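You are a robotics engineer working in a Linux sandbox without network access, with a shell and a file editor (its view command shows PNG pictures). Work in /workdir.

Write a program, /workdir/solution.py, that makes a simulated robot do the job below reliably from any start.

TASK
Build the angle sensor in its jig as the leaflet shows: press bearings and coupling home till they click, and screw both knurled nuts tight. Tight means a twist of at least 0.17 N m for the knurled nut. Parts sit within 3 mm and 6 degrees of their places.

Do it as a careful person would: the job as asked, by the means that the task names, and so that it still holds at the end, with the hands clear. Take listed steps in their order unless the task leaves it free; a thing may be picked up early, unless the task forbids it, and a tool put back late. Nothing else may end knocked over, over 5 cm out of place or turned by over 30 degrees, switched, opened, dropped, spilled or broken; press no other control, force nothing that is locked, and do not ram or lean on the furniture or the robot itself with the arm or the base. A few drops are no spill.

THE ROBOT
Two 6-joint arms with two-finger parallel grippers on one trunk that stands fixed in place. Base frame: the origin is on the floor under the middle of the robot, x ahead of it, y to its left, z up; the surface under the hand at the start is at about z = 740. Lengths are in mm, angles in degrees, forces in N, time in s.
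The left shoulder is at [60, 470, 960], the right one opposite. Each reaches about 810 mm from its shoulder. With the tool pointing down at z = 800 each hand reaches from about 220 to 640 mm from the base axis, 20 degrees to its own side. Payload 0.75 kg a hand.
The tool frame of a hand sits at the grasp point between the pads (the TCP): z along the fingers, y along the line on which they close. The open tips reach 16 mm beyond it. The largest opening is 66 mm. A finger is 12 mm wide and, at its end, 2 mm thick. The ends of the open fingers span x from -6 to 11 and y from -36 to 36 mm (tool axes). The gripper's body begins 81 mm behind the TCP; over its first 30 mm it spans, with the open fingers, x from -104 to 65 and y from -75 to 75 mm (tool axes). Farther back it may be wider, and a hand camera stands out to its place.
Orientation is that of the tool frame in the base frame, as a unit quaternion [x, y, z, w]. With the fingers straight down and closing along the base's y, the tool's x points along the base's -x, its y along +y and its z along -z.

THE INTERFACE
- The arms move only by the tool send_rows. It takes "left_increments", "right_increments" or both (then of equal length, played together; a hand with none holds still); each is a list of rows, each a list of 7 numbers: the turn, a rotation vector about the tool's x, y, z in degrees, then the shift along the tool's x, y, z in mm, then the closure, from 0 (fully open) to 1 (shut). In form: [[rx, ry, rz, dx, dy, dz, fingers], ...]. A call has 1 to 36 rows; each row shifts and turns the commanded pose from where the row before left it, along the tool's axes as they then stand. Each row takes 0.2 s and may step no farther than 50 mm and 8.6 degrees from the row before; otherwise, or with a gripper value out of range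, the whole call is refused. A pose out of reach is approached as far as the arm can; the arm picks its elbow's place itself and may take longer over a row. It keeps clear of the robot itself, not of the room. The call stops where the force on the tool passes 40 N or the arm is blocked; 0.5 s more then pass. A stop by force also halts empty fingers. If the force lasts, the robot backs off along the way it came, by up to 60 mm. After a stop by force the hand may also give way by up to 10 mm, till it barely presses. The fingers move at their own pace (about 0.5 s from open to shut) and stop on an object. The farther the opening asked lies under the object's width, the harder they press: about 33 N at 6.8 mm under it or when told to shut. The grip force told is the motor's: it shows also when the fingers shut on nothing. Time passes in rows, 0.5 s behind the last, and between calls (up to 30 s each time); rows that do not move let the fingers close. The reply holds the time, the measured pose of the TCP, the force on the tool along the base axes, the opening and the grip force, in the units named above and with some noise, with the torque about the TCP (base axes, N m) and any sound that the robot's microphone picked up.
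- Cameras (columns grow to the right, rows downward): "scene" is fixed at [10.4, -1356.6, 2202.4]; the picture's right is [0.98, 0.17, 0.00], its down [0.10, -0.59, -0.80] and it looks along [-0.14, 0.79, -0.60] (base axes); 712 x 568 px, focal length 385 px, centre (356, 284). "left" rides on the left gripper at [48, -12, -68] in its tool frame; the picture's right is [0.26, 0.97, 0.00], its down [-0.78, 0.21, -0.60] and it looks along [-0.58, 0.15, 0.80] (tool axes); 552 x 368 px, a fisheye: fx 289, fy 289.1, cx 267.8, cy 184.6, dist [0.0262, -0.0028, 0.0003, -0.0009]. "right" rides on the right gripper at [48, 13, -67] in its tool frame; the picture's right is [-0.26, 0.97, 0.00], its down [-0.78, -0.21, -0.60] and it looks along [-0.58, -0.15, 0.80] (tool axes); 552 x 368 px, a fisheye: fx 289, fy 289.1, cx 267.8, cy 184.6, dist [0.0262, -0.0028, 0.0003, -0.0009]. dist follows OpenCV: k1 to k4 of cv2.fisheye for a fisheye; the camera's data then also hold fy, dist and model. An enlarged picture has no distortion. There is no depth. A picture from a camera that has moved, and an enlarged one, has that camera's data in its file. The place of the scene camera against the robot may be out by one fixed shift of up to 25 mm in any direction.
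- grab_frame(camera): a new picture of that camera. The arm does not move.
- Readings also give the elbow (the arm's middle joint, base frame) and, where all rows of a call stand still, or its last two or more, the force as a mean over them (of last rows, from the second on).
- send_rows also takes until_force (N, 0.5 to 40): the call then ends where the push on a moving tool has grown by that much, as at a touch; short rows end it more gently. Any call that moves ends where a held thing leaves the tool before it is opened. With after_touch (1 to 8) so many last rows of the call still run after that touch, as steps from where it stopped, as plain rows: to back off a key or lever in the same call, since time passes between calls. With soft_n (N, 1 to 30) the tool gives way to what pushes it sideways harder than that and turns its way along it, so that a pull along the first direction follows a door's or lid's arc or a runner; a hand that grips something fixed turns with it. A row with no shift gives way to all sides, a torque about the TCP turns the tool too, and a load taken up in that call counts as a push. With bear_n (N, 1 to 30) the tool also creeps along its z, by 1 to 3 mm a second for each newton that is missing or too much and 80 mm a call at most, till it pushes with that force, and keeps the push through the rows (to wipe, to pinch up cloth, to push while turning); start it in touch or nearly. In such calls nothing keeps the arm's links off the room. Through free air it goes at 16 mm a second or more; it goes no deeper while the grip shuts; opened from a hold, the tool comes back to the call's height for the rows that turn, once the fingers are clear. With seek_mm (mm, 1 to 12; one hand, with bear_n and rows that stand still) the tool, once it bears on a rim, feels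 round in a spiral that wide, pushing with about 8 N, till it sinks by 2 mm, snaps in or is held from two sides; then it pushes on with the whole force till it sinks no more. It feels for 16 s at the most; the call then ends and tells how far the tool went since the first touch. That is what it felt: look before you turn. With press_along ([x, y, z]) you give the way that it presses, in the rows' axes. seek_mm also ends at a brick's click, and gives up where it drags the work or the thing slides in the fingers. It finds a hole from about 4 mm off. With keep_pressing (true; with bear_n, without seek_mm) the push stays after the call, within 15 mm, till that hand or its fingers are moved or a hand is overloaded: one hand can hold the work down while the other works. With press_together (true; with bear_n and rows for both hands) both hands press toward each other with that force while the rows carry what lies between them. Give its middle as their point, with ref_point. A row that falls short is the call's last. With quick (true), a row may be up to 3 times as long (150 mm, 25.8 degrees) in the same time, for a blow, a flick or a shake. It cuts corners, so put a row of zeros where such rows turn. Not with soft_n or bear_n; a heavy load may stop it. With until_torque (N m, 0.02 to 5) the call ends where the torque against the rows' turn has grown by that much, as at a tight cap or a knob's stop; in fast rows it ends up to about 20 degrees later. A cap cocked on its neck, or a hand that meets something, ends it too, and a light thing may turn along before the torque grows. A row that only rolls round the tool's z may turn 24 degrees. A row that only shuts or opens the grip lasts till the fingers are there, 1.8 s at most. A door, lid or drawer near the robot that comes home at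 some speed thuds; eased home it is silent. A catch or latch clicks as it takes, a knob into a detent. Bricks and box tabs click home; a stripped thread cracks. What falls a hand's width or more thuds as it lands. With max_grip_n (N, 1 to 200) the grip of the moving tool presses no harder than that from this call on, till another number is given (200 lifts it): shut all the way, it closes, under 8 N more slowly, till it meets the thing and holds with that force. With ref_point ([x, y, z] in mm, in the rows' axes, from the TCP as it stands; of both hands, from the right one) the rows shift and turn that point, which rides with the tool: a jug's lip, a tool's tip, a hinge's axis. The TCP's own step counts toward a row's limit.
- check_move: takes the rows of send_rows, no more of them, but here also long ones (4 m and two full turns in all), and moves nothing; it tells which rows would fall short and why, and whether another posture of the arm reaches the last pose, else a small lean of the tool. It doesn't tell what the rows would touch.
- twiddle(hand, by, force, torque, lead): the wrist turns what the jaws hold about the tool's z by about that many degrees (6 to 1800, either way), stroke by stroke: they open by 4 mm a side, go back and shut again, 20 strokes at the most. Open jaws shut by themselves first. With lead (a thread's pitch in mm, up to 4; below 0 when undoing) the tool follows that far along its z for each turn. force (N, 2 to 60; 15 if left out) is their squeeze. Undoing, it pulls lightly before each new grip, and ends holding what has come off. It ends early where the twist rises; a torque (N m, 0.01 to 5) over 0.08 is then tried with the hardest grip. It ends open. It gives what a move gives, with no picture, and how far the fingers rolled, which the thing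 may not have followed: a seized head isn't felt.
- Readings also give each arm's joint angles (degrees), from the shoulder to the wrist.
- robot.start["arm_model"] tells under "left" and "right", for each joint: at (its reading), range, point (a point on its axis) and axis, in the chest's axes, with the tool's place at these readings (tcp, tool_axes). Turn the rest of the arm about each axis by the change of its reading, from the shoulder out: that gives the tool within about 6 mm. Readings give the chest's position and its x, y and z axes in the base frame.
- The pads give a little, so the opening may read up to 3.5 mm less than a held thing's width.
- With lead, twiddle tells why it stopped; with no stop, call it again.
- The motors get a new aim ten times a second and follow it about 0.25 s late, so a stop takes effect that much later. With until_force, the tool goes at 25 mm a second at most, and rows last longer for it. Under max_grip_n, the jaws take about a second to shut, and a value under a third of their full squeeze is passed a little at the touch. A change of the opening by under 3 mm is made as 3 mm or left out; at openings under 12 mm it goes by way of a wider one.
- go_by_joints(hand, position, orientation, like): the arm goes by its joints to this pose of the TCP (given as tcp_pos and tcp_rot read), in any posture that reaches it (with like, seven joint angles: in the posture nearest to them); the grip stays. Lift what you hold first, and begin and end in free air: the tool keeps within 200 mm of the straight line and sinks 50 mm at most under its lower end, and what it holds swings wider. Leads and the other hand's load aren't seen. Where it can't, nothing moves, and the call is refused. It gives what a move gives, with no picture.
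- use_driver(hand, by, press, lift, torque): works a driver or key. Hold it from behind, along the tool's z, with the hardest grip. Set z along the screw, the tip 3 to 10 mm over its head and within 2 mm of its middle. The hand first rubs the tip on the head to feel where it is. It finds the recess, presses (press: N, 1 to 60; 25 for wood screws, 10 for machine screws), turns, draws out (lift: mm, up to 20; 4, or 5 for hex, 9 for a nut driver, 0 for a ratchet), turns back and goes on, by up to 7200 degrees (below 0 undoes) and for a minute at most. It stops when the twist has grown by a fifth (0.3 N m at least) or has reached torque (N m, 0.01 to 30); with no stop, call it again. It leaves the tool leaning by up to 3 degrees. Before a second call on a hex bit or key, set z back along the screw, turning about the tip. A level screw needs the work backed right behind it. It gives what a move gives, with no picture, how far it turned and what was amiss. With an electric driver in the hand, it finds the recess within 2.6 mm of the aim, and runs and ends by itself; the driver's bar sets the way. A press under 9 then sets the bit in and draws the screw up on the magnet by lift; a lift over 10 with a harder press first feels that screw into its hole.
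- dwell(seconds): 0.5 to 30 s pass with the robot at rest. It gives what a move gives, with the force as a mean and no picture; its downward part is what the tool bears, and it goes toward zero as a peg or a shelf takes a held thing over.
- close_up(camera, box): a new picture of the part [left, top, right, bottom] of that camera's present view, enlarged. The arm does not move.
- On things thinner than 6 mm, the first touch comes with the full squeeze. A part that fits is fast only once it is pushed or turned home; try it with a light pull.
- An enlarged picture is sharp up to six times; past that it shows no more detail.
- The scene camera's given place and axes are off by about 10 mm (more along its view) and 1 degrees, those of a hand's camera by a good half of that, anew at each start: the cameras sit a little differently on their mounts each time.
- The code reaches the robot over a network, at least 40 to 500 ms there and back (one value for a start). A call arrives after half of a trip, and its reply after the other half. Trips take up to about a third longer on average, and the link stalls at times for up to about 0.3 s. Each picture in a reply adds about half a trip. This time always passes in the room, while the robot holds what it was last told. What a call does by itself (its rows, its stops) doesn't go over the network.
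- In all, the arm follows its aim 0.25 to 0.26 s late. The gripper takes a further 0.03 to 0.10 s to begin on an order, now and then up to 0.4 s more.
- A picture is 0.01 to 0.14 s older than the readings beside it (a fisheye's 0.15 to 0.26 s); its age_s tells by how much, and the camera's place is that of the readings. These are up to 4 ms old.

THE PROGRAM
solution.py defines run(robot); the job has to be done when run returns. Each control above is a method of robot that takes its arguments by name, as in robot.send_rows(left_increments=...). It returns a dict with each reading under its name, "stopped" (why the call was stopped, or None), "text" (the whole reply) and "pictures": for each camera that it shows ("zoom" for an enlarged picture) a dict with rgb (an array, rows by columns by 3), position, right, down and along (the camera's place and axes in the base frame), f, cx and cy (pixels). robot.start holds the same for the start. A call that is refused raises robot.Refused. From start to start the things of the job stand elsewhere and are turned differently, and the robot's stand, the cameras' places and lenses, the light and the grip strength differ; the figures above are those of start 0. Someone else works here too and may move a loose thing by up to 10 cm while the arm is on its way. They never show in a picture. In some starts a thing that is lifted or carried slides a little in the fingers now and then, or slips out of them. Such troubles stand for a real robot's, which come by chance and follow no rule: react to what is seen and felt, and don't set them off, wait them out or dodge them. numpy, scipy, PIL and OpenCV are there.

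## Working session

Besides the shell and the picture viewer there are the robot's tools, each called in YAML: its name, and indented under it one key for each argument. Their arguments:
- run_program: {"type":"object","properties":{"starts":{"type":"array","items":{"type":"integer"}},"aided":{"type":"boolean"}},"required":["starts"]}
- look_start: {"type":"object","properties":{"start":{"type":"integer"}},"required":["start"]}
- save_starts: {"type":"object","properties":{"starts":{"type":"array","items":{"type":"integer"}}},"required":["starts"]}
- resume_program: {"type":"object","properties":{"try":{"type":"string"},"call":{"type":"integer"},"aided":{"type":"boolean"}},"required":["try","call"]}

Start 0 reads:
clock: 0.0
left_tcp_pos: [278.1, 83.6, 1077.3]
left_tcp_rot: [0.0, 1.0, 0.005, -0.003]
left_contact_force: [-0.3, 0.4, -0.1]
left_torque: [0.0, 0.03, 0.03]
left_grip_width: 65.9
left_gripper_force: 0.0
left_joint angles: [60.6, 18.2, 0.0, 62.0, 0.0, 100.4, 60.5]
left_elbow: [133.9, 339.0, 1226.1]
right_tcp_pos: [378.7, -280.0, 1010.4]
right_tcp_rot: [0.0, 1.0, -0.003, -0.004]
right_contact_force: [0.1, 0.3, 0.0]
right_torque: [0.0, -0.01, -0.02]
right_grip_width: 65.9
right_gripper_force: 0.1
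right_joint angles: [30.8, 3.3, 0.0, 95.5, 0.0, 81.8, 30.7]
right_elbow: [126.1, -431.1, 1256.0]
chest position: [-0.0, -0.1, 960.0]
chest axes: [[1.0, 0.0, 0.0], [0.0, 1.0, 0.0], [0.0, 0.0, 1.0]]
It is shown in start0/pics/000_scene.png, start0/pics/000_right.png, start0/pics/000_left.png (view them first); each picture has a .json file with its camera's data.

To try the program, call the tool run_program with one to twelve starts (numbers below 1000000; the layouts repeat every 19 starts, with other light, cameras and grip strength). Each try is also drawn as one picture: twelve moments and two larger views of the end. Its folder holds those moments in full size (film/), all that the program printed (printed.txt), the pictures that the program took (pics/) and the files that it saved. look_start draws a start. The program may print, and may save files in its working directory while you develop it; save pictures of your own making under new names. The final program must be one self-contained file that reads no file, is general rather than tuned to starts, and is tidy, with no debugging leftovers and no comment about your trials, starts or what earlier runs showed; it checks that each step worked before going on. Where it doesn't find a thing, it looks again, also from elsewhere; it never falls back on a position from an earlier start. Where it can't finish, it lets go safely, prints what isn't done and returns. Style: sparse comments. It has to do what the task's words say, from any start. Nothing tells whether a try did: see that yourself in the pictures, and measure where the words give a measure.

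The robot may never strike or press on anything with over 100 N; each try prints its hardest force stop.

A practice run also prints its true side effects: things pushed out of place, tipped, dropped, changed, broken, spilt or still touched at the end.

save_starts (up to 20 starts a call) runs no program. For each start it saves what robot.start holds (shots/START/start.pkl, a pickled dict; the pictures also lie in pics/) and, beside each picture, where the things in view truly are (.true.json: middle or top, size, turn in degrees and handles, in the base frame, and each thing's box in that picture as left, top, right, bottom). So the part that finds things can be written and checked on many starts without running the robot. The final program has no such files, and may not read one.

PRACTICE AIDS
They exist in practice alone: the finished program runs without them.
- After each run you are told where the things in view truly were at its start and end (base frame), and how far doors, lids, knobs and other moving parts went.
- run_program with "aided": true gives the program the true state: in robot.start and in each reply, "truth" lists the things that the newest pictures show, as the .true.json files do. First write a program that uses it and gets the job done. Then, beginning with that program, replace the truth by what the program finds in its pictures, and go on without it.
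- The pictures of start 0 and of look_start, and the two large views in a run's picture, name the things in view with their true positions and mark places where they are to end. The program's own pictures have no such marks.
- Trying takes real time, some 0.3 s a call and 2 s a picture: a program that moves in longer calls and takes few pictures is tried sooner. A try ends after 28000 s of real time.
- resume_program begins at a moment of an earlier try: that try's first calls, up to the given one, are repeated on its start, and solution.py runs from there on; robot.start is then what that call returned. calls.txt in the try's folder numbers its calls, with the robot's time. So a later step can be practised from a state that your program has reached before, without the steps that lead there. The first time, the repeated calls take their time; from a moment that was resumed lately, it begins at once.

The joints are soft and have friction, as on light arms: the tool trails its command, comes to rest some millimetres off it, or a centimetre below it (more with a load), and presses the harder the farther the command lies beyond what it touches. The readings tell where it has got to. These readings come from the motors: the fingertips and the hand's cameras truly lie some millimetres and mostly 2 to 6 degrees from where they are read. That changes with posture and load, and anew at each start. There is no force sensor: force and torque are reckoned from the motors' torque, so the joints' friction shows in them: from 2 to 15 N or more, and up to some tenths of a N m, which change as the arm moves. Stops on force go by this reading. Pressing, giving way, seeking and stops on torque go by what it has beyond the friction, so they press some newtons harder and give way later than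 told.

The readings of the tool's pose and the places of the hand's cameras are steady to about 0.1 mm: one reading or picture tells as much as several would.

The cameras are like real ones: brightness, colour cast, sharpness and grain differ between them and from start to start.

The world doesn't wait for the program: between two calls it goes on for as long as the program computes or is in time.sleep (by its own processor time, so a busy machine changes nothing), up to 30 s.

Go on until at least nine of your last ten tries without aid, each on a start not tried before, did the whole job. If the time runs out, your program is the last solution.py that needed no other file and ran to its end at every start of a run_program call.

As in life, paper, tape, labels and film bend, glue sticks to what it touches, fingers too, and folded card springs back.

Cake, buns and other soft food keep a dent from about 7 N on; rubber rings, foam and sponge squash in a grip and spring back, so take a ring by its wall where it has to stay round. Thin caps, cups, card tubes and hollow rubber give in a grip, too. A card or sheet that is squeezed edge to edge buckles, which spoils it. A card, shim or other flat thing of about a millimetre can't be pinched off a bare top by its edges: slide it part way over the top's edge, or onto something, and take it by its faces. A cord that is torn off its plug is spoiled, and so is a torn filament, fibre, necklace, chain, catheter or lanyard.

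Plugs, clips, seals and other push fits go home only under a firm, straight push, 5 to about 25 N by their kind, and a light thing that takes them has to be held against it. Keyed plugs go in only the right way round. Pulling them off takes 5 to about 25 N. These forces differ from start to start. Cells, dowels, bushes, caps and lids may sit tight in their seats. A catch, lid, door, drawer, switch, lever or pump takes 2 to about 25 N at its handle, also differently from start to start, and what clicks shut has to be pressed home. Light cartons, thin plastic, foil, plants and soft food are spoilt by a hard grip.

```bash
cd /workdir; ls -laR . | head -50; cat start0/pics/*.json; nproc; free -g; python3 -V
```

```text
.:
total 16
drwxr-xr-x  4 agent agent 4096 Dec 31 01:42 .
drwxr-xr-x 22 root  root  4096 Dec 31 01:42 ..
drwxr-xr-x  2 agent agent 4096 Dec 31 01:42 pics
drwxr-xr-x  3 agent agent 4096 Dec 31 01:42 start0

./pics:
total 8
drwxr-xr-x 2 agent agent 4096 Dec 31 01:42 .
drwxr-xr-x 4 agent agent 4096 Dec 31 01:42 ..

./start0:
total 12
drwxr-xr-x 3 agent agent 4096 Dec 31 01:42 .
drwxr-xr-x 4 agent agent 4096 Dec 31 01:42 ..
drwxr-xr-x 2 agent agent 4096 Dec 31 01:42 pics

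./start0/pics:
total 1236
drwxr-xr-x 2 agent agent   4096 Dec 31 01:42 .
drwxr-xr-x 3 agent agent   4096 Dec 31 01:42 ..
-rw-r--r-- 1 agent agent    271 Jan  1  1970 000_left.json
-rw-r--r-- 1 agent agent 282912 Jan  1  1970 000_left.png
-rw-r--r-- 1 agent agent    274 Jan  1  1970 000_right.json
-rw-r--r-- 1 agent agent 261265 Jan  1  1970 000_right.png
-rw-r--r-- 1 agent agent    195 Jan  1  1970 000_scene.json
-rw-r--r-- 1 agent agent 695296 Jan  1  1970 000_scene.png
{"position": [231.0, 70.2, 1145.4], "right": [-0.2545, 0.967, 0.0101], "down": [0.7793, 0.1989, 0.5942], "along": [0.5726, 0.1591, -0.8043], "f": 289.0, "cx": 267.8, "cy": 184.6, "fy": 289.1, "dist": [0.0262, -0.0028, 0.0003, -0.0009], "model": "fisheye", "age_s": 0.208}{"position": [330.6, -266.3, 1077.6], "right": [0.2566, 0.9665, -0.0083], "down": [0.7813, -0.2023, 0.5904], "along": [0.569, -0.158, -0.8071], "f": 289.0, "cx": 267.8, "cy": 184.6, "fy": 289.1, "dist": [0.0262, -0.0028, 0.0003, -0.0009], "model": "fisheye", "age_s": 0.179}{"position": [10.4, -1356.6, 2202.4], "right": [0.9849, 0.1732, 0.0], "down": [0.1042, -0.5922, -0.799], "along": [-0.1384, 0.7869, -0.6013], "f": 385.1, "cx": 356.0, "cy": 284.0, "age_s": 0.021}2
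               total        used        free      shared  buff/cache   available
Mem:               3           0           3           0           0           3
Swap:              0           0           0
Python 3.13.15
```

View /workdir/start0/pics/000_scene.png

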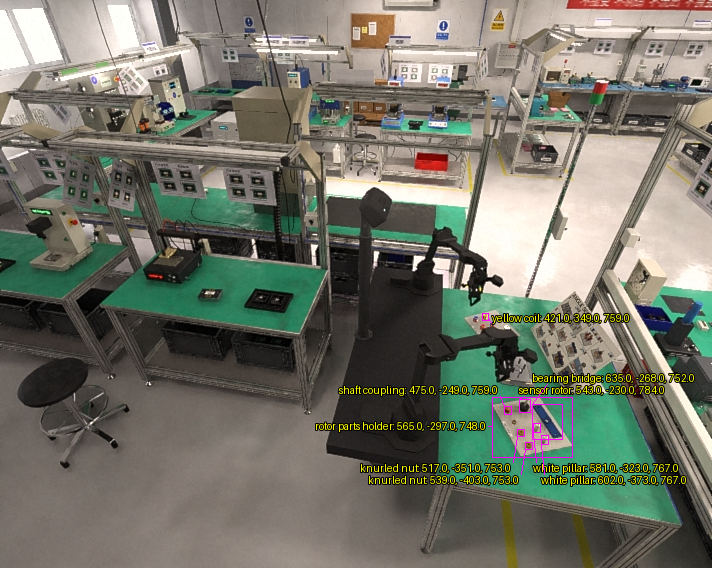

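View /workdir/start0/pics/000_right.png

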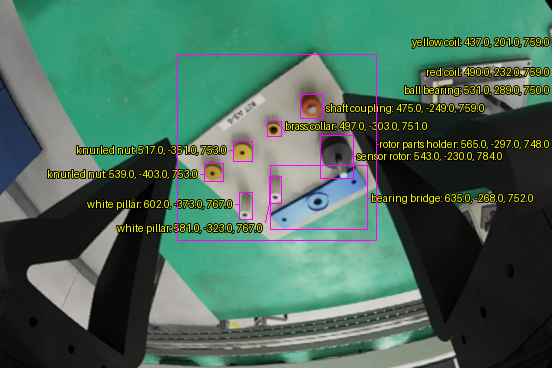

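View /workdir/start0/pics/000_left.png

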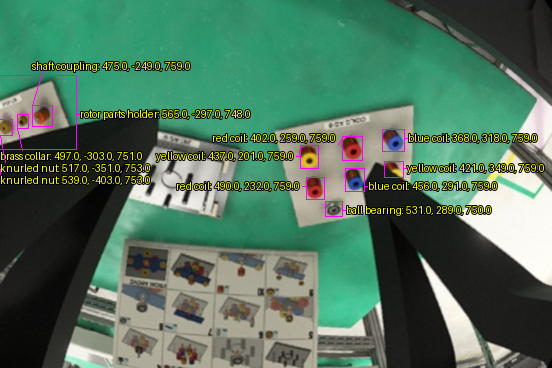

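save_starts:
  starts: [0,1,2,3,4,5,6,7,8,9,10,11,12,13,14,15,16,17,18]

```text
shots/0: start.pkl, pics/000_scene.true.json, pics/000_right.true.json, pics/000_left.true.json
shots/1: start.pkl, pics/000_scene.true.json, pics/000_right.true.json, pics/000_left.true.json
shots/2: start.pkl, pics/000_scene.true.json, pics/000_right.true.json, pics/000_left.true.json
shots/3: start.pkl, pics/000_scene.true.json, pics/000_right.true.json, pics/000_left.true.json
shots/4: start.pkl, pics/000_scene.true.json, pics/000_right.true.json, pics/000_left.true.json
shots/5: start.pkl, pics/000_scene.true.json, pics/000_right.true.json, pics/000_left.true.json
shots/6: start.pkl, pics/000_scene.true.json, pics/000_right.true.json, pics/000_left.true.json
shots/7: start.pkl, pics/000_scene.true.json, pics/000_right.true.json, pics/000_left.true.json
shots/8: start.pkl, pics/000_scene.true.json, pics/000_right.true.json, pics/000_left.true.json
shots/9: start.pkl, pics/000_scene.true.json, pics/000_right.true.json, pics/000_left.true.json
shots/10: start.pkl, pics/000_scene.true.json, pics/000_right.true.json, pics/000_left.true.json
shots/11: start.pkl, pics/000_scene.true.json, pics/000_right.true.json, pics/000_left.true.json
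shots/12: start.pkl, pics/000_scene.true.json, pics/000_right.true.json, pics/000_left.true.json
shots/13: start.pkl, pics/000_scene.true.json, pics/000_right.true.json, pics/000_left.true.json
shots/14: start.pkl, pics/000_scene.true.json, pics/000_right.true.json, pics/000_left.true.json
shots/15: start.pkl, pics/000_scene.true.json, pics/000_right.true.json, pics/000_left.true.json
shots/16: start.pkl, pics/000_scene.true.json, pics/000_right.true.json, pics/000_left.true.json
shots/17: start.pkl, pics/000_scene.true.json, pics/000_right.true.json, pics/000_left.true.json
shots/18: start.pkl, pics/000_scene.true.json, pics/000_right.true.json, pics/000_left.true.json
```

```bash
cd /workdir; ls -R shots/0; for c in scene right left; do echo == $c; cat shots/0/pics/000_$c.true.json; echo; done; python3 -c "
import pickle
d=pickle.load(open('shots/0/start.pkl','rb'))
for k,v in d.items():
    if k!='pictures': print(k,':',v)
for k,v in d['pictures'].items(): print(k,{a:(b if a!='rgb' else b.shape) for a,b in v.items()})
"; pip list 2>/dev/null
```

```text
shots/0:
pics
start.pkl

shots/0/pics:
000_left.json
000_left.png
000_left.true.json
000_right.json
000_right.png
000_right.true.json
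000_scene.json
000_scene.png
000_scene.true.json
== scene
{"time_s": 0.0, "things": [{"name": "red coil", "centre": [402.0, 259.0, 759.0], "size": [26.0, 26.0, 26.0], "yaw": -60.0, "tilt": 0, "foot_top_z": [746.0, 772.0]}, {"name": "yellow coil", "centre": [421.0, 349.0, 759.0], "size": [26.0, 26.0, 26.0], "yaw": -60.0, "tilt": 0, "foot_top_z": [746.0, 772.0], "box": [482, 313, 488, 320]}, {"name": "blue coil", "centre": [368.0, 318.0, 759.0], "size": [26.0, 26.0, 26.0], "yaw": -60.0, "tilt": 0, "foot_top_z": [746.0, 772.0]}, {"name": "red coil", "centre": [490.0, 232.0, 759.0], "size": [26.0, 26.0, 26.0], "yaw": -60.0, "tilt": 0, "foot_top_z": [746.0, 772.0]}, {"name": "yellow coil", "centre": [437.0, 201.0, 759.0], "size": [26.0, 26.0, 26.0], "yaw": -60.0, "tilt": 0, "foot_top_z": [746.0, 772.0]}, {"name": "blue coil", "centre": [456.0, 291.0, 759.0], "size": [26.0, 26.0, 26.0], "yaw": -60.0, "tilt": 0, "foot_top_z": [746.0, 772.0]}, {"name": "sensor rotor", "centre": [543.0, -230.0, 784.0], "size": [41.0, 41.0, 70.0], "yaw": -68.0, "tilt": 0, "foot_top_z": [749.0, 819.0], "box": [519, 399, 530, 412]}, {"name": "brass collar", "centre": [497.0, -303.0, 751.0], "size": [18.0, 18.0, 10.0], "yaw": -68.0, "tilt": 0, "foot_top_z": [746.0, 756.0]}, {"name": "bearing bridge", "centre": [635.0, -268.0, 752.0], "size": [156.0, 40.0, 12.0], "yaw": -68.0, "tilt": 0, "foot_top_z": [746.0, 758.0], "box": [532, 404, 562, 439]}, {"name": "white pillar", "centre": [581.0, -323.0, 767.0], "size": [16.0, 16.0, 42.0], "yaw": -68.0, "tilt": 0, "foot_top_z": [746.0, 788.0], "box": [533, 423, 540, 432]}, {"name": "white pillar", "centre": [602.0, -373.0, 767.0], "size": [16.0, 16.0, 42.0], "yaw": -68.0, "tilt": 0, "foot_top_z": [746.0, 788.0], "box": [541, 435, 548, 444]}, {"name": "knurled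 nut", "centre": [517.0, -351.0, 753.0], "size": [25.0, 25.0, 14.0], "yaw": -68.0, "tilt": 0, "foot_top_z": [746.0, 760.0], "box": [517, 429, 524, 436]}, {"name": "ball bearing", "centre": [531.0, 289.0, 750.0], "size": [30.0, 30.0, 9.0], "yaw": -60.0, "tilt": 0, "foot_top_z": [746.0, 755.0]}, {"name": "knurled nut", "centre": [539.0, -403.0, 753.0], "size": [25.0, 25.0, 14.0], "yaw": -68.0, "tilt": 0, "foot_top_z": [746.0, 760.0], "box": [525, 442, 532, 449]}, {"name": "shaft coupling", "centre": [475.0, -249.0, 759.0], "size": [24.0, 24.0, 26.0], "yaw": -68.0, "tilt": 0, "foot_top_z": [746.0, 772.0], "box": [504, 406, 511, 414]}, {"name": "rotor parts holder", "centre": [565.0, -297.0, 748.0], "size": [240.0, 230.0, 16.0], "yaw": -68.0, "tilt": 0, "foot_top_z": [740.0, 756.0], "box": [492, 397, 572, 457]}]}
== right
{"time_s": 0.0, "things": [{"name": "red coil", "centre": [402.0, 259.0, 759.0], "size": [26.0, 26.0, 26.0], "yaw": -60.0, "tilt": 0, "foot_top_z": [746.0, 772.0]}, {"name": "yellow coil", "centre": [421.0, 349.0, 759.0], "size": [26.0, 26.0, 26.0], "yaw": -60.0, "tilt": 0, "foot_top_z": [746.0, 772.0]}, {"name": "blue coil", "centre": [368.0, 318.0, 759.0], "size": [26.0, 26.0, 26.0], "yaw": -60.0, "tilt": 0, "foot_top_z": [746.0, 772.0]}, {"name": "red coil", "centre": [490.0, 232.0, 759.0], "size": [26.0, 26.0, 26.0], "yaw": -60.0, "tilt": 0, "foot_top_z": [746.0, 772.0], "box": [570, 61, 595, 89]}, {"name": "yellow coil", "centre": [437.0, 201.0, 759.0], "size": [26.0, 26.0, 26.0], "yaw": -60.0, "tilt": 0, "foot_top_z": [746.0, 772.0], "box": [561, 26, 589, 60]}, {"name": "blue coil", "centre": [456.0, 291.0, 759.0], "size": [26.0, 26.0, 26.0], "yaw": -60.0, "tilt": 0, "foot_top_z": [746.0, 772.0]}, {"name": "sensor rotor", "centre": [543.0, -230.0, 784.0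], "size": [41.0, 41.0, 70.0], "yaw": -68.0, "tilt": 0, "foot_top_z": [749.0, 819.0], "box": [320, 135, 353, 178]}, {"name": "brass collar", "centre": [497.0, -303.0, 751.0], "size": [18.0, 18.0, 10.0], "yaw": -68.0, "tilt": 0, "foot_top_z": [746.0, 756.0], "box": [267, 121, 281, 136]}, {"name": "bearing bridge", "centre": [635.0, -268.0, 752.0], "size": [156.0, 40.0, 12.0], "yaw": -68.0, "tilt": 0, "foot_top_z": [746.0, 758.0], "box": [270, 165, 367, 229]}, {"name": "white pillar", "centre": [581.0, -323.0, 767.0], "size": [16.0, 16.0, 42.0], "yaw": -68.0, "tilt": 0, "foot_top_z": [746.0, 788.0], "box": [269, 176, 281, 203]}, {"name": "white pillar", "centre": [602.0, -373.0, 767.0], "size": [16.0, 16.0, 42.0], "yaw": -68.0, "tilt": 0, "foot_top_z": [746.0, 788.0], "box": [239, 192, 252, 219]}, {"name": "knurled nut", "centre": [517.0, -351.0, 753.0], "size": [25.0, 25.0, 14.0], "yaw": -68.0, "tilt": 0, "foot_top_z": [746.0, 760.0], "box": [233, 141, 252, 161]}, {"name": "ball bearing", "centre": [531.0, 289.0, 750.0], "size": [30.0, 30.0, 9.0], "yaw": -60.0, "tilt": 0, "foot_top_z": [746.0, 755.0], "box": [582, 80, 598, 104]}, {"name": "knurled nut", "centre": [539.0, -403.0, 753.0], "size": [25.0, 25.0, 14.0], "yaw": -68.0, "tilt": 0, "foot_top_z": [746.0, 760.0], "box": [204, 163, 223, 181]}, {"name": "shaft coupling", "centre": [475.0, -249.0, 759.0], "size": [24.0, 24.0, 26.0], "yaw": -68.0, "tilt": 0, "foot_top_z": [746.0, 772.0], "box": [300, 94, 322, 118]}, {"name": "rotor parts holder", "centre": [565.0, -297.0, 748.0], "size": [240.0, 230.0, 16.0], "yaw": -68.0, "tilt": 0, "foot_top_z": [740.0, 756.0], "box": [177, 54, 376, 240]}]}
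== left
{"time_s": 0.0, "things": [{"name": "red coil", "centre": [402.0, 259.0, 759.0], "size": [26.0, 26.0, 26.0], "yaw": -60.0, "tilt": 0, "foot_top_z": [746.0, 772.0], "box": [342, 136, 362, 160]}, {"name": "yellow coil", "centre": [421.0, 349.0, 759.0], "size": [26.0, 26.0, 26.0], "yaw": -60.0, "tilt": 0, "foot_top_z": [746.0, 772.0], "box": [384, 161, 403, 177]}, {"name": "blue coil", "centre": [368.0, 318.0, 759.0], "size": [26.0, 26.0, 26.0], "yaw": -60.0, "tilt": 0, "foot_top_z": [746.0, 772.0], "box": [382, 129, 404, 151]}, {"name": "red coil", "centre": [490.0, 232.0, 759.0], "size": [26.0, 26.0, 26.0], "yaw": -60.0, "tilt": 0, "foot_top_z": [746.0, 772.0], "box": [306, 177, 324, 199]}, {"name": "yellow coil", "centre": [437.0, 201.0, 759.0], "size": [26.0, 26.0, 26.0], "yaw": -60.0, "tilt": 0, "foot_top_z": [746.0, 772.0], "box": [300, 145, 318, 168]}, {"name": "blue coil", "centre": [456.0, 291.0, 759.0], "size": [26.0, 26.0, 26.0], "yaw": -60.0, "tilt": 0, "foot_top_z": [746.0, 772.0], "box": [345, 168, 364, 191]}, {"name": "sensor rotor", "centre": [543.0, -230.0, 784.0], "size": [41.0, 41.0, 70.0], "yaw": -68.0, "tilt": 0, "foot_top_z": [749.0, 819.0]}, {"name": "brass collar", "centre": [497.0, -303.0, 751.0], "size": [18.0, 18.0, 10.0], "yaw": -68.0, "tilt": 0, "foot_top_z": [746.0, 756.0], "box": [17, 114, 28, 128]}, {"name": "bearing bridge", "centre": [635.0, -268.0, 752.0], "size": [156.0, 40.0, 12.0], "yaw": -68.0, "tilt": 0, "foot_top_z": [746.0, 758.0]}, {"name": "white pillar", "centre": [581.0, -323.0, 767.0], "size": [16.0, 16.0, 42.0], "yaw": -68.0, "tilt": 0, "foot_top_z": [746.0, 788.0]}, {"name": "white pillar", "centre": [602.0, -373.0, 767.0], "size": [16.0, 16.0, 42.0], "yaw": -68.0, "tilt": 0, "foot_top_z": [746.0, 788.0]}, {"name": "knurled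 nut", "centre": [517.0, -351.0, 753.0], "size": [25.0, 25.0, 14.0], "yaw": -68.0, "tilt": 0, "foot_top_z": [746.0, 760.0], "box": [-2, 119, 12, 135]}, {"name": "ball bearing", "centre": [531.0, 289.0, 750.0], "size": [30.0, 30.0, 9.0], "yaw": -60.0, "tilt": 0, "foot_top_z": [746.0, 755.0], "box": [325, 201, 342, 216]}, {"name": "knurled nut", "centre": [539.0, -403.0, 753.0], "size": [25.0, 25.0, 14.0], "yaw": -68.0, "tilt": 0, "foot_top_z": [746.0, 760.0], "box": [-17, 124, -3, 140]}, {"name": "shaft coupling", "centre": [475.0, -249.0, 759.0], "size": [24.0, 24.0, 26.0], "yaw": -68.0, "tilt": 0, "foot_top_z": [746.0, 772.0], "box": [32, 105, 52, 126]}, {"name": "rotor parts holder", "centre": [565.0, -297.0, 748.0], "size": [240.0, 230.0, 16.0], "yaw": -68.0, "tilt": 0, "foot_top_z": [740.0, 756.0], "box": [-28, 75, 76, 149]}]}
stopped : None
text : clock: 0.0
left_tcp_pos: [278.1, 83.6, 1077.3]
left_tcp_rot: [0.0, 1.0, 0.005, -0.003]
left_contact_force: [-0.3, 0.4, -0.1]
left_torque: [0.0, 0.03, 0.03]
left_grip_width: 65.9
left_gripper_force: 0.0
left_joint angles: [60.6, 18.2, 0.0, 62.0, 0.0, 100.4, 60.5]
left_elbow: [133.9, 339.0, 1226.1]
right_tcp_pos: [378.7, -280.0, 1010.4]
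right_tcp_rot: [0.0, 1.0, -0.003, -0.004]
right_contact_force: [0.1, 0.3, 0.0]
right_torque: [0.0, -0.01, -0.02]
right_grip_width: 65.9
right_gripper_force: 0.1
right_joint angles: [30.8, 3.3, 0.0, 95.5, 0.0, 81.8, 30.7]
right_elbow: [126.1, -431.1, 1256.0]
chest position: [-0.0, -0.1, 960.0]
chest axes: [[1.0, 0.0, 0.0], [0.0, 1.0, 0.0], [0.0, 0.0, 1.0]]
clock : 0.0
left_tcp_pos : [278.1, 83.6, 1077.3]
left_tcp_rot : [0.0, 1.0, 0.005, -0.003]
left_contact_force : [-0.3, 0.4, -0.1]
left_torque : [0.0, 0.03, 0.03]
left_grip_width : 65.9
left_gripper_force : 0.0
left_joint angles : [60.6, 18.2, 0.0, 62.0, 0.0, 100.4, 60.5]
left_elbow : [133.9, 339.0, 1226.1]
right_tcp_pos : [378.7, -280.0, 1010.4]
right_tcp_rot : [0.0, 1.0, -0.003, -0.004]
right_contact_force : [0.1, 0.3, 0.0]
right_torque : [0.0, -0.01, -0.02]
right_grip_width : 65.9
right_gripper_force : 0.1
right_joint angles : [30.8, 3.3, 0.0, 95.5, 0.0, 81.8, 30.7]
right_elbow : [126.1, -431.1, 1256.0]
chest position : [-0.0, -0.1, 960.0]
chest axes : [[1.0, 0.0, 0.0], [0.0, 1.0, 0.0], [0.0, 0.0, 1.0]]
arm_model : {'left': {'at': [60.58, 18.23, 0.0, 62.04, 0.01, 100.38, 60.49], 'range': [[-175.0, 175.0], [-104.0, 70.0], [0.0, 0.0], [2.0, 178.0], [-175.0, 175.0], [-105.0, 126.0], [-175.0, 175.0]], 'point': [[60.0, 470.0, -48.0], [60.0, 470.0, 0.0], [60.0, 470.0, 0.0], [133.9, 339.0, 266.3], [230.7, 167.3, 300.1], [279.1, 81.4, 317.0], [278.5, 82.5, 212.3]], 'axis': [[0.0, 0.0, -1.0], [0.871, 0.4912, 0.0], [0.0, 0.0, 0.0], [0.871, 0.4912, 0.0], [-0.4841, 0.8585, -0.1691], [0.8711, 0.4912, -0.0002], [0.0057, -0.0098, 0.9999]], 'slides': [False, False, False, False, False, False, False], 'tcp': [278.1, 83.4, 117.3], 'tool_axes': [[-1.0, 0.0008, 0.0049], [0.0009, 1.0, 0.0098], [-0.0049, 0.0098, -0.9999]]}, 'right': {'at':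 [30.8, 3.27, 0.0, 95.54, 0.02, 81.8, 30.74], 'range': [[-175.0, 175.0], [-104.0, 70.0], [0.0, 0.0], [2.0, 178.0], [-175.0, 175.0], [-105.0, 126.0], [-175.0, 175.0]], 'point': [[60.0, -470.0, -48.1], [60.0, -470.0, 0.0], [60.0, -470.0, 0.0], [125.8, -430.8, 296.1], [295.5, -329.6, 265.5], [380.4, -279.0, 250.2], [379.4, -279.6, 145.4]], 'axis': [[0.0, 0.0, 1.0], [-0.512, 0.859, 0.0], [0.0, 0.0, 0.0], [-0.512, 0.859, 0.0], [0.8488, 0.506, -0.1532], [-0.512, 0.859, 0.0003], [-0.0093, -0.0052, -0.9999]], 'slides': [False, False, False, False, False, False, False], 'tcp': [378.6, -280.0, 50.4], 'tool_axes': [[-1.0, -0.0001, 0.0085], [-0.0001, 1.0, -0.0052], [-0.0085, -0.0052, -1.0]]}}
scene {'position': array([   10.4, -1356.6,  2202.4]), 'right': array([0.9849, 0.1732, 0.    ]), 'down': array([ 0.1042, -0.5922, -0.799 ]), 'along': array([-0.1384,  0.7869, -0.6013]), 'f': 385.1, 'cx': 356.0, 'cy': 284.0, 'age_s': 0.021, 'rgb': (568, 712, 3)}
right {'position': array([ 330.6, -266.3, 1077.6]), 'right': array([ 0.2566,  0.9665, -0.0083]), 'down': array([ 0.7813, -0.2023,  0.5904]), 'along': array([ 0.569 , -0.158 , -0.8071]), 'f': 289.0, 'cx': 267.8, 'cy': 184.6, 'fy': 289.1, 'dist': array([ 0.0262, -0.0028,  0.0003, -0.0009]), 'model': 'fisheye', 'age_s': 0.179, 'rgb': (368, 552, 3)}
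left {'position': array([ 231. ,   70.2, 1145.4]), 'right': array([-0.2545,  0.967 ,  0.0101]), 'down': array([0.7793, 0.1989, 0.5942]), 'along': array([ 0.5726,  0.1591, -0.8043]), 'f': 289.0, 'cx': 267.8, 'cy': 184.6, 'fy': 289.1, 'dist': array([ 0.0262, -0.0028,  0.0003, -0.0009]), 'model': 'fisheye', 'age_s': 0.208, 'rgb': (368, 552, 3)}
```

```bash
cd /workdir; python3 -c "
import numpy,scipy,cv2,PIL; print(numpy.__version__,scipy.__version__,cv2.__version__,PIL.__version__)
import json
for s in range(19):
    t=json.load(open(f'shots/{s}/pics/000_scene.true.json'))['things']
    import pickle
    d=pickle.load(open(f'shots/{s}/start.pkl','rb'))
    print(s,d['left_tcp_pos'],d['right_tcp_pos'],d['chest position'],d['chest axes'][0])
    print('   ',[(x['name'],x['centre'],x['yaw']) for x in t if x['name'] in ('rotor parts holder','ball bearing')], len(t), set(x['name'] for x in t)-{'red coil','yellow coil','blue coil','sensor rotor','brass collar','bearing bridge','white pillar','knurled nut','ball bearing','shaft coupling','rotor parts holder'})
from PIL import Image
W=Image.new('RGB',(552*4,368*5))
for s in range(19):
    W.paste(Image.open(f'shots/{s}/pics/000_left.png'),((s%4)*552,(s//4)*368))
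W.save('pics/all_left.png')
for s in range(19):
    W.paste(Image.open(f'shots/{s}/pics/000_right.png'),((s%4)*552,(s//4)*368))
W.save('pics/all_right.png')
"; which gcc g++ cc; python3 -c "import matplotlib"; python3 -c "import numba"; python3 -c "import mujoco"
```

```text
2.3.5 1.16.1 4.12.0 12.3.0
0 [278.1, 83.6, 1077.3] [378.7, -280.0, 1010.4] [-0.0, -0.1, 960.0] [1.0, 0.0, 0.0]
    [('ball bearing', [531.0, 289.0, 750.0], -60.0), ('rotor parts holder', [565.0, -297.0, 748.0], -68.0)] 16 set()
1 [285.8, 51.4, 1072.4] [359.3, -214.6, 1064.9] [-0.1, 0.0, 959.9] [1.0, 0.0, 0.0]
    [('ball bearing', [527.0, 280.0, 750.0], -88.0), ('ball bearing', [530.0, 200.0, 750.0], -88.0)] 16 set()
2 [345.4, 77.6, 1001.6] [459.2, -306.0, 988.5] [0.2, -0.0, 960.0] [1.0, 0.0, 0.0]
    [('ball bearing', [646.0, 325.0, 750.0], -87.0), ('ball bearing', [650.0, 246.0, 750.0], -87.0)] 16 set()
3 [395.9, 134.9, 960.4] [392.8, -212.7, 990.8] [0.1, 0.1, 959.9] [1.0, 0.0, 0.0]
    [('ball bearing', [681.0, 295.0, 750.0], -123.0), ('ball bearing', [637.0, 228.0, 750.0], -123.0)] 16 set()
4 [344.0, 84.2, 1020.0] [348.5, -232.4, 1090.8] [-0.1, -0.1, 959.9] [1.0, 0.0004, 0.0]
    [('ball bearing', [683.0, 333.0, 750.0], -78.0), ('ball bearing', [699.0, 255.0, 750.0], -78.0)] 16 set()
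5 [345.2, 79.8, 1008.6] [341.0, -242.7, 1075.3] [0.0, -0.1, 960.0] [1.0, 0.0004, 0.0]
    [('ball bearing', [671.0, 348.0, 750.0], -72.0), ('ball bearing', [696.0, 272.0, 750.0], -72.0)] 16 set()
6 [285.0, 55.8, 1075.7] [451.5, -257.7, 981.6] [-0.1, -0.1, 960.1] [1.0, 0.0, 0.0]
    [('ball bearing', [617.0, 274.0, 750.0], -103.0), ('ball bearing', [598.0, 196.0, 750.0], -103.0), ('rotor parts holder', [596.0, -280.0, 748.0], -103.0)] 16 set()
7 [343.4, 87.4, 1008.9] [339.1, -245.2, 1039.8] [-0.1, -0.1, 960.0] [1.0, 0.0004, 0.0]
    [('ball bearing', [643.0, 372.0, 750.0], -69.0), ('ball bearing', [672.0, 298.0, 750.0], -69.0)] 16 set()
8 [285.0, 56.3, 1085.1] [448.3, -347.1, 982.9] [0.1, 0.0, 960.1] [1.0, 0.0, 0.0]
    [('ball bearing', [523.0, 237.0, 750.0], -103.0), ('rotor parts holder', [588.0, -315.0, 748.0], -92.0)] 16 {'coil holder', 'stator plate'}
9 [349.8, 53.9, 959.6] [387.0, -235.6, 1004.4] [-0.1, 0.0, 960.0] [1.0, 0.0, 0.0]
    [('ball bearing', [580.0, 286.0, 750.0], -100.0), ('ball bearing', [566.0, 207.0, 750.0], -100.0)] 16 set()
10 [347.6, 67.0, 980.3] [408.7, -340.0, 996.0] [-0.0, 0.1, 959.8] [1.0, 0.0, 0.0]
    [('ball bearing', [545.0, 277.0, 750.0], -101.0), ('ball bearing', [530.0, 199.0, 750.0], -101.0), ('rotor parts holder', [493.0, -303.0, 748.0], -99.0)] 16 {'stator plate'}
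11 [342.4, 90.9, 1025.0] [404.5, -280.3, 1043.1] [-0.2, -0.1, 960.1] [1.0, 0.0, 0.0]
    [('ball bearing', [653.0, 346.0, 750.0], -98.0), ('ball bearing', [641.0, 267.0, 750.0], -98.0)] 16 set()
12 [346.0, 72.7, 996.9] [365.2, -203.9, 993.8] [0.1, -0.0, 959.9] [1.0, 0.0, 0.0]
    [('ball bearing', [575.0, 288.0, 750.0], -86.0), ('ball bearing', [580.0, 208.0, 750.0], -86.0)] 16 set()
13 [279.6, 77.5, 1062.7] [421.3, -261.9, 1022.0] [-0.1, 0.1, 960.0] [1.0, 0.0, 0.0]
    [('ball bearing', [667.0, 330.0, 750.0], -95.0), ('ball bearing', [659.0, 250.0, 750.0], -95.0), ('rotor parts holder', [515.0, -272.0, 748.0], -86.0)] 16 set()
14 [343.7, 84.4, 1028.7] [362.2, -208.4, 994.1] [0.1, -0.1, 960.0] [1.0, 0.0, 0.0]
    [('ball bearing', [569.0, 279.0, 750.0], -76.0)] 16 {'stator plate'}
15 [349.9, 57.5, 1026.5] [342.9, -240.0, 1064.8] [-0.1, -0.2, 959.9] [1.0, 0.0004, 0.0]
    [('ball bearing', [629.0, 307.0, 750.0], -93.0), ('ball bearing', [626.0, 227.0, 750.0], -93.0)] 16 {'stator plate'}
16 [356.4, 679.5, 1013.5] [368.9, -263.5, 1037.5] [0.2, 0.1, 960.1] [1.0, 0.0, 0.0]
    [('ball bearing', [685.0, 320.0, 750.0], -77.0), ('rotor parts holder', [470.0, -265.0, 748.0], -118.0)] 15 {'stator plate'}
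17 [284.0, 57.7, 1066.9] [413.3, -267.2, 1040.2] [0.0, 0.0, 960.0] [1.0, 0.0, 0.0]
    [('ball bearing', [586.0, 383.0, 750.0], -63.0), ('ball bearing', [622.0, 312.0, 750.0], -63.0)] 16 set()
18 [345.3, 78.6, 1000.1] [448.7, -379.4, 1013.5] [0.0, -0.1, 960.0] [1.0, 0.0, 0.0]
    [('ball bearing', [555.0, 271.0, 750.0], -64.0), ('rotor parts holder', [471.0, -306.0, 748.0], -90.0)] 16 {'stator plate'}which: no gcc in (/usr/local/sbin:/usr/local/bin:/usr/sbin:/usr/bin:/sbin:/bin)
which: no g++ in (/usr/local/sbin:/usr/local/bin:/usr/sbin:/usr/bin:/sbin:/bin)
which: no cc in (/usr/local/sbin:/usr/local/bin:/usr/sbin:/usr/bin:/sbin:/bin)
Traceback (most recent call last):
  File "<string>", line 1, in <module>
    import matplotlib
ModuleNotFoundError: No module named 'matplotlib'
Traceback (most recent call last):
  File "<string>", line 1, in <module>
    import numba
ModuleNotFoundError: No module named 'numba'
```

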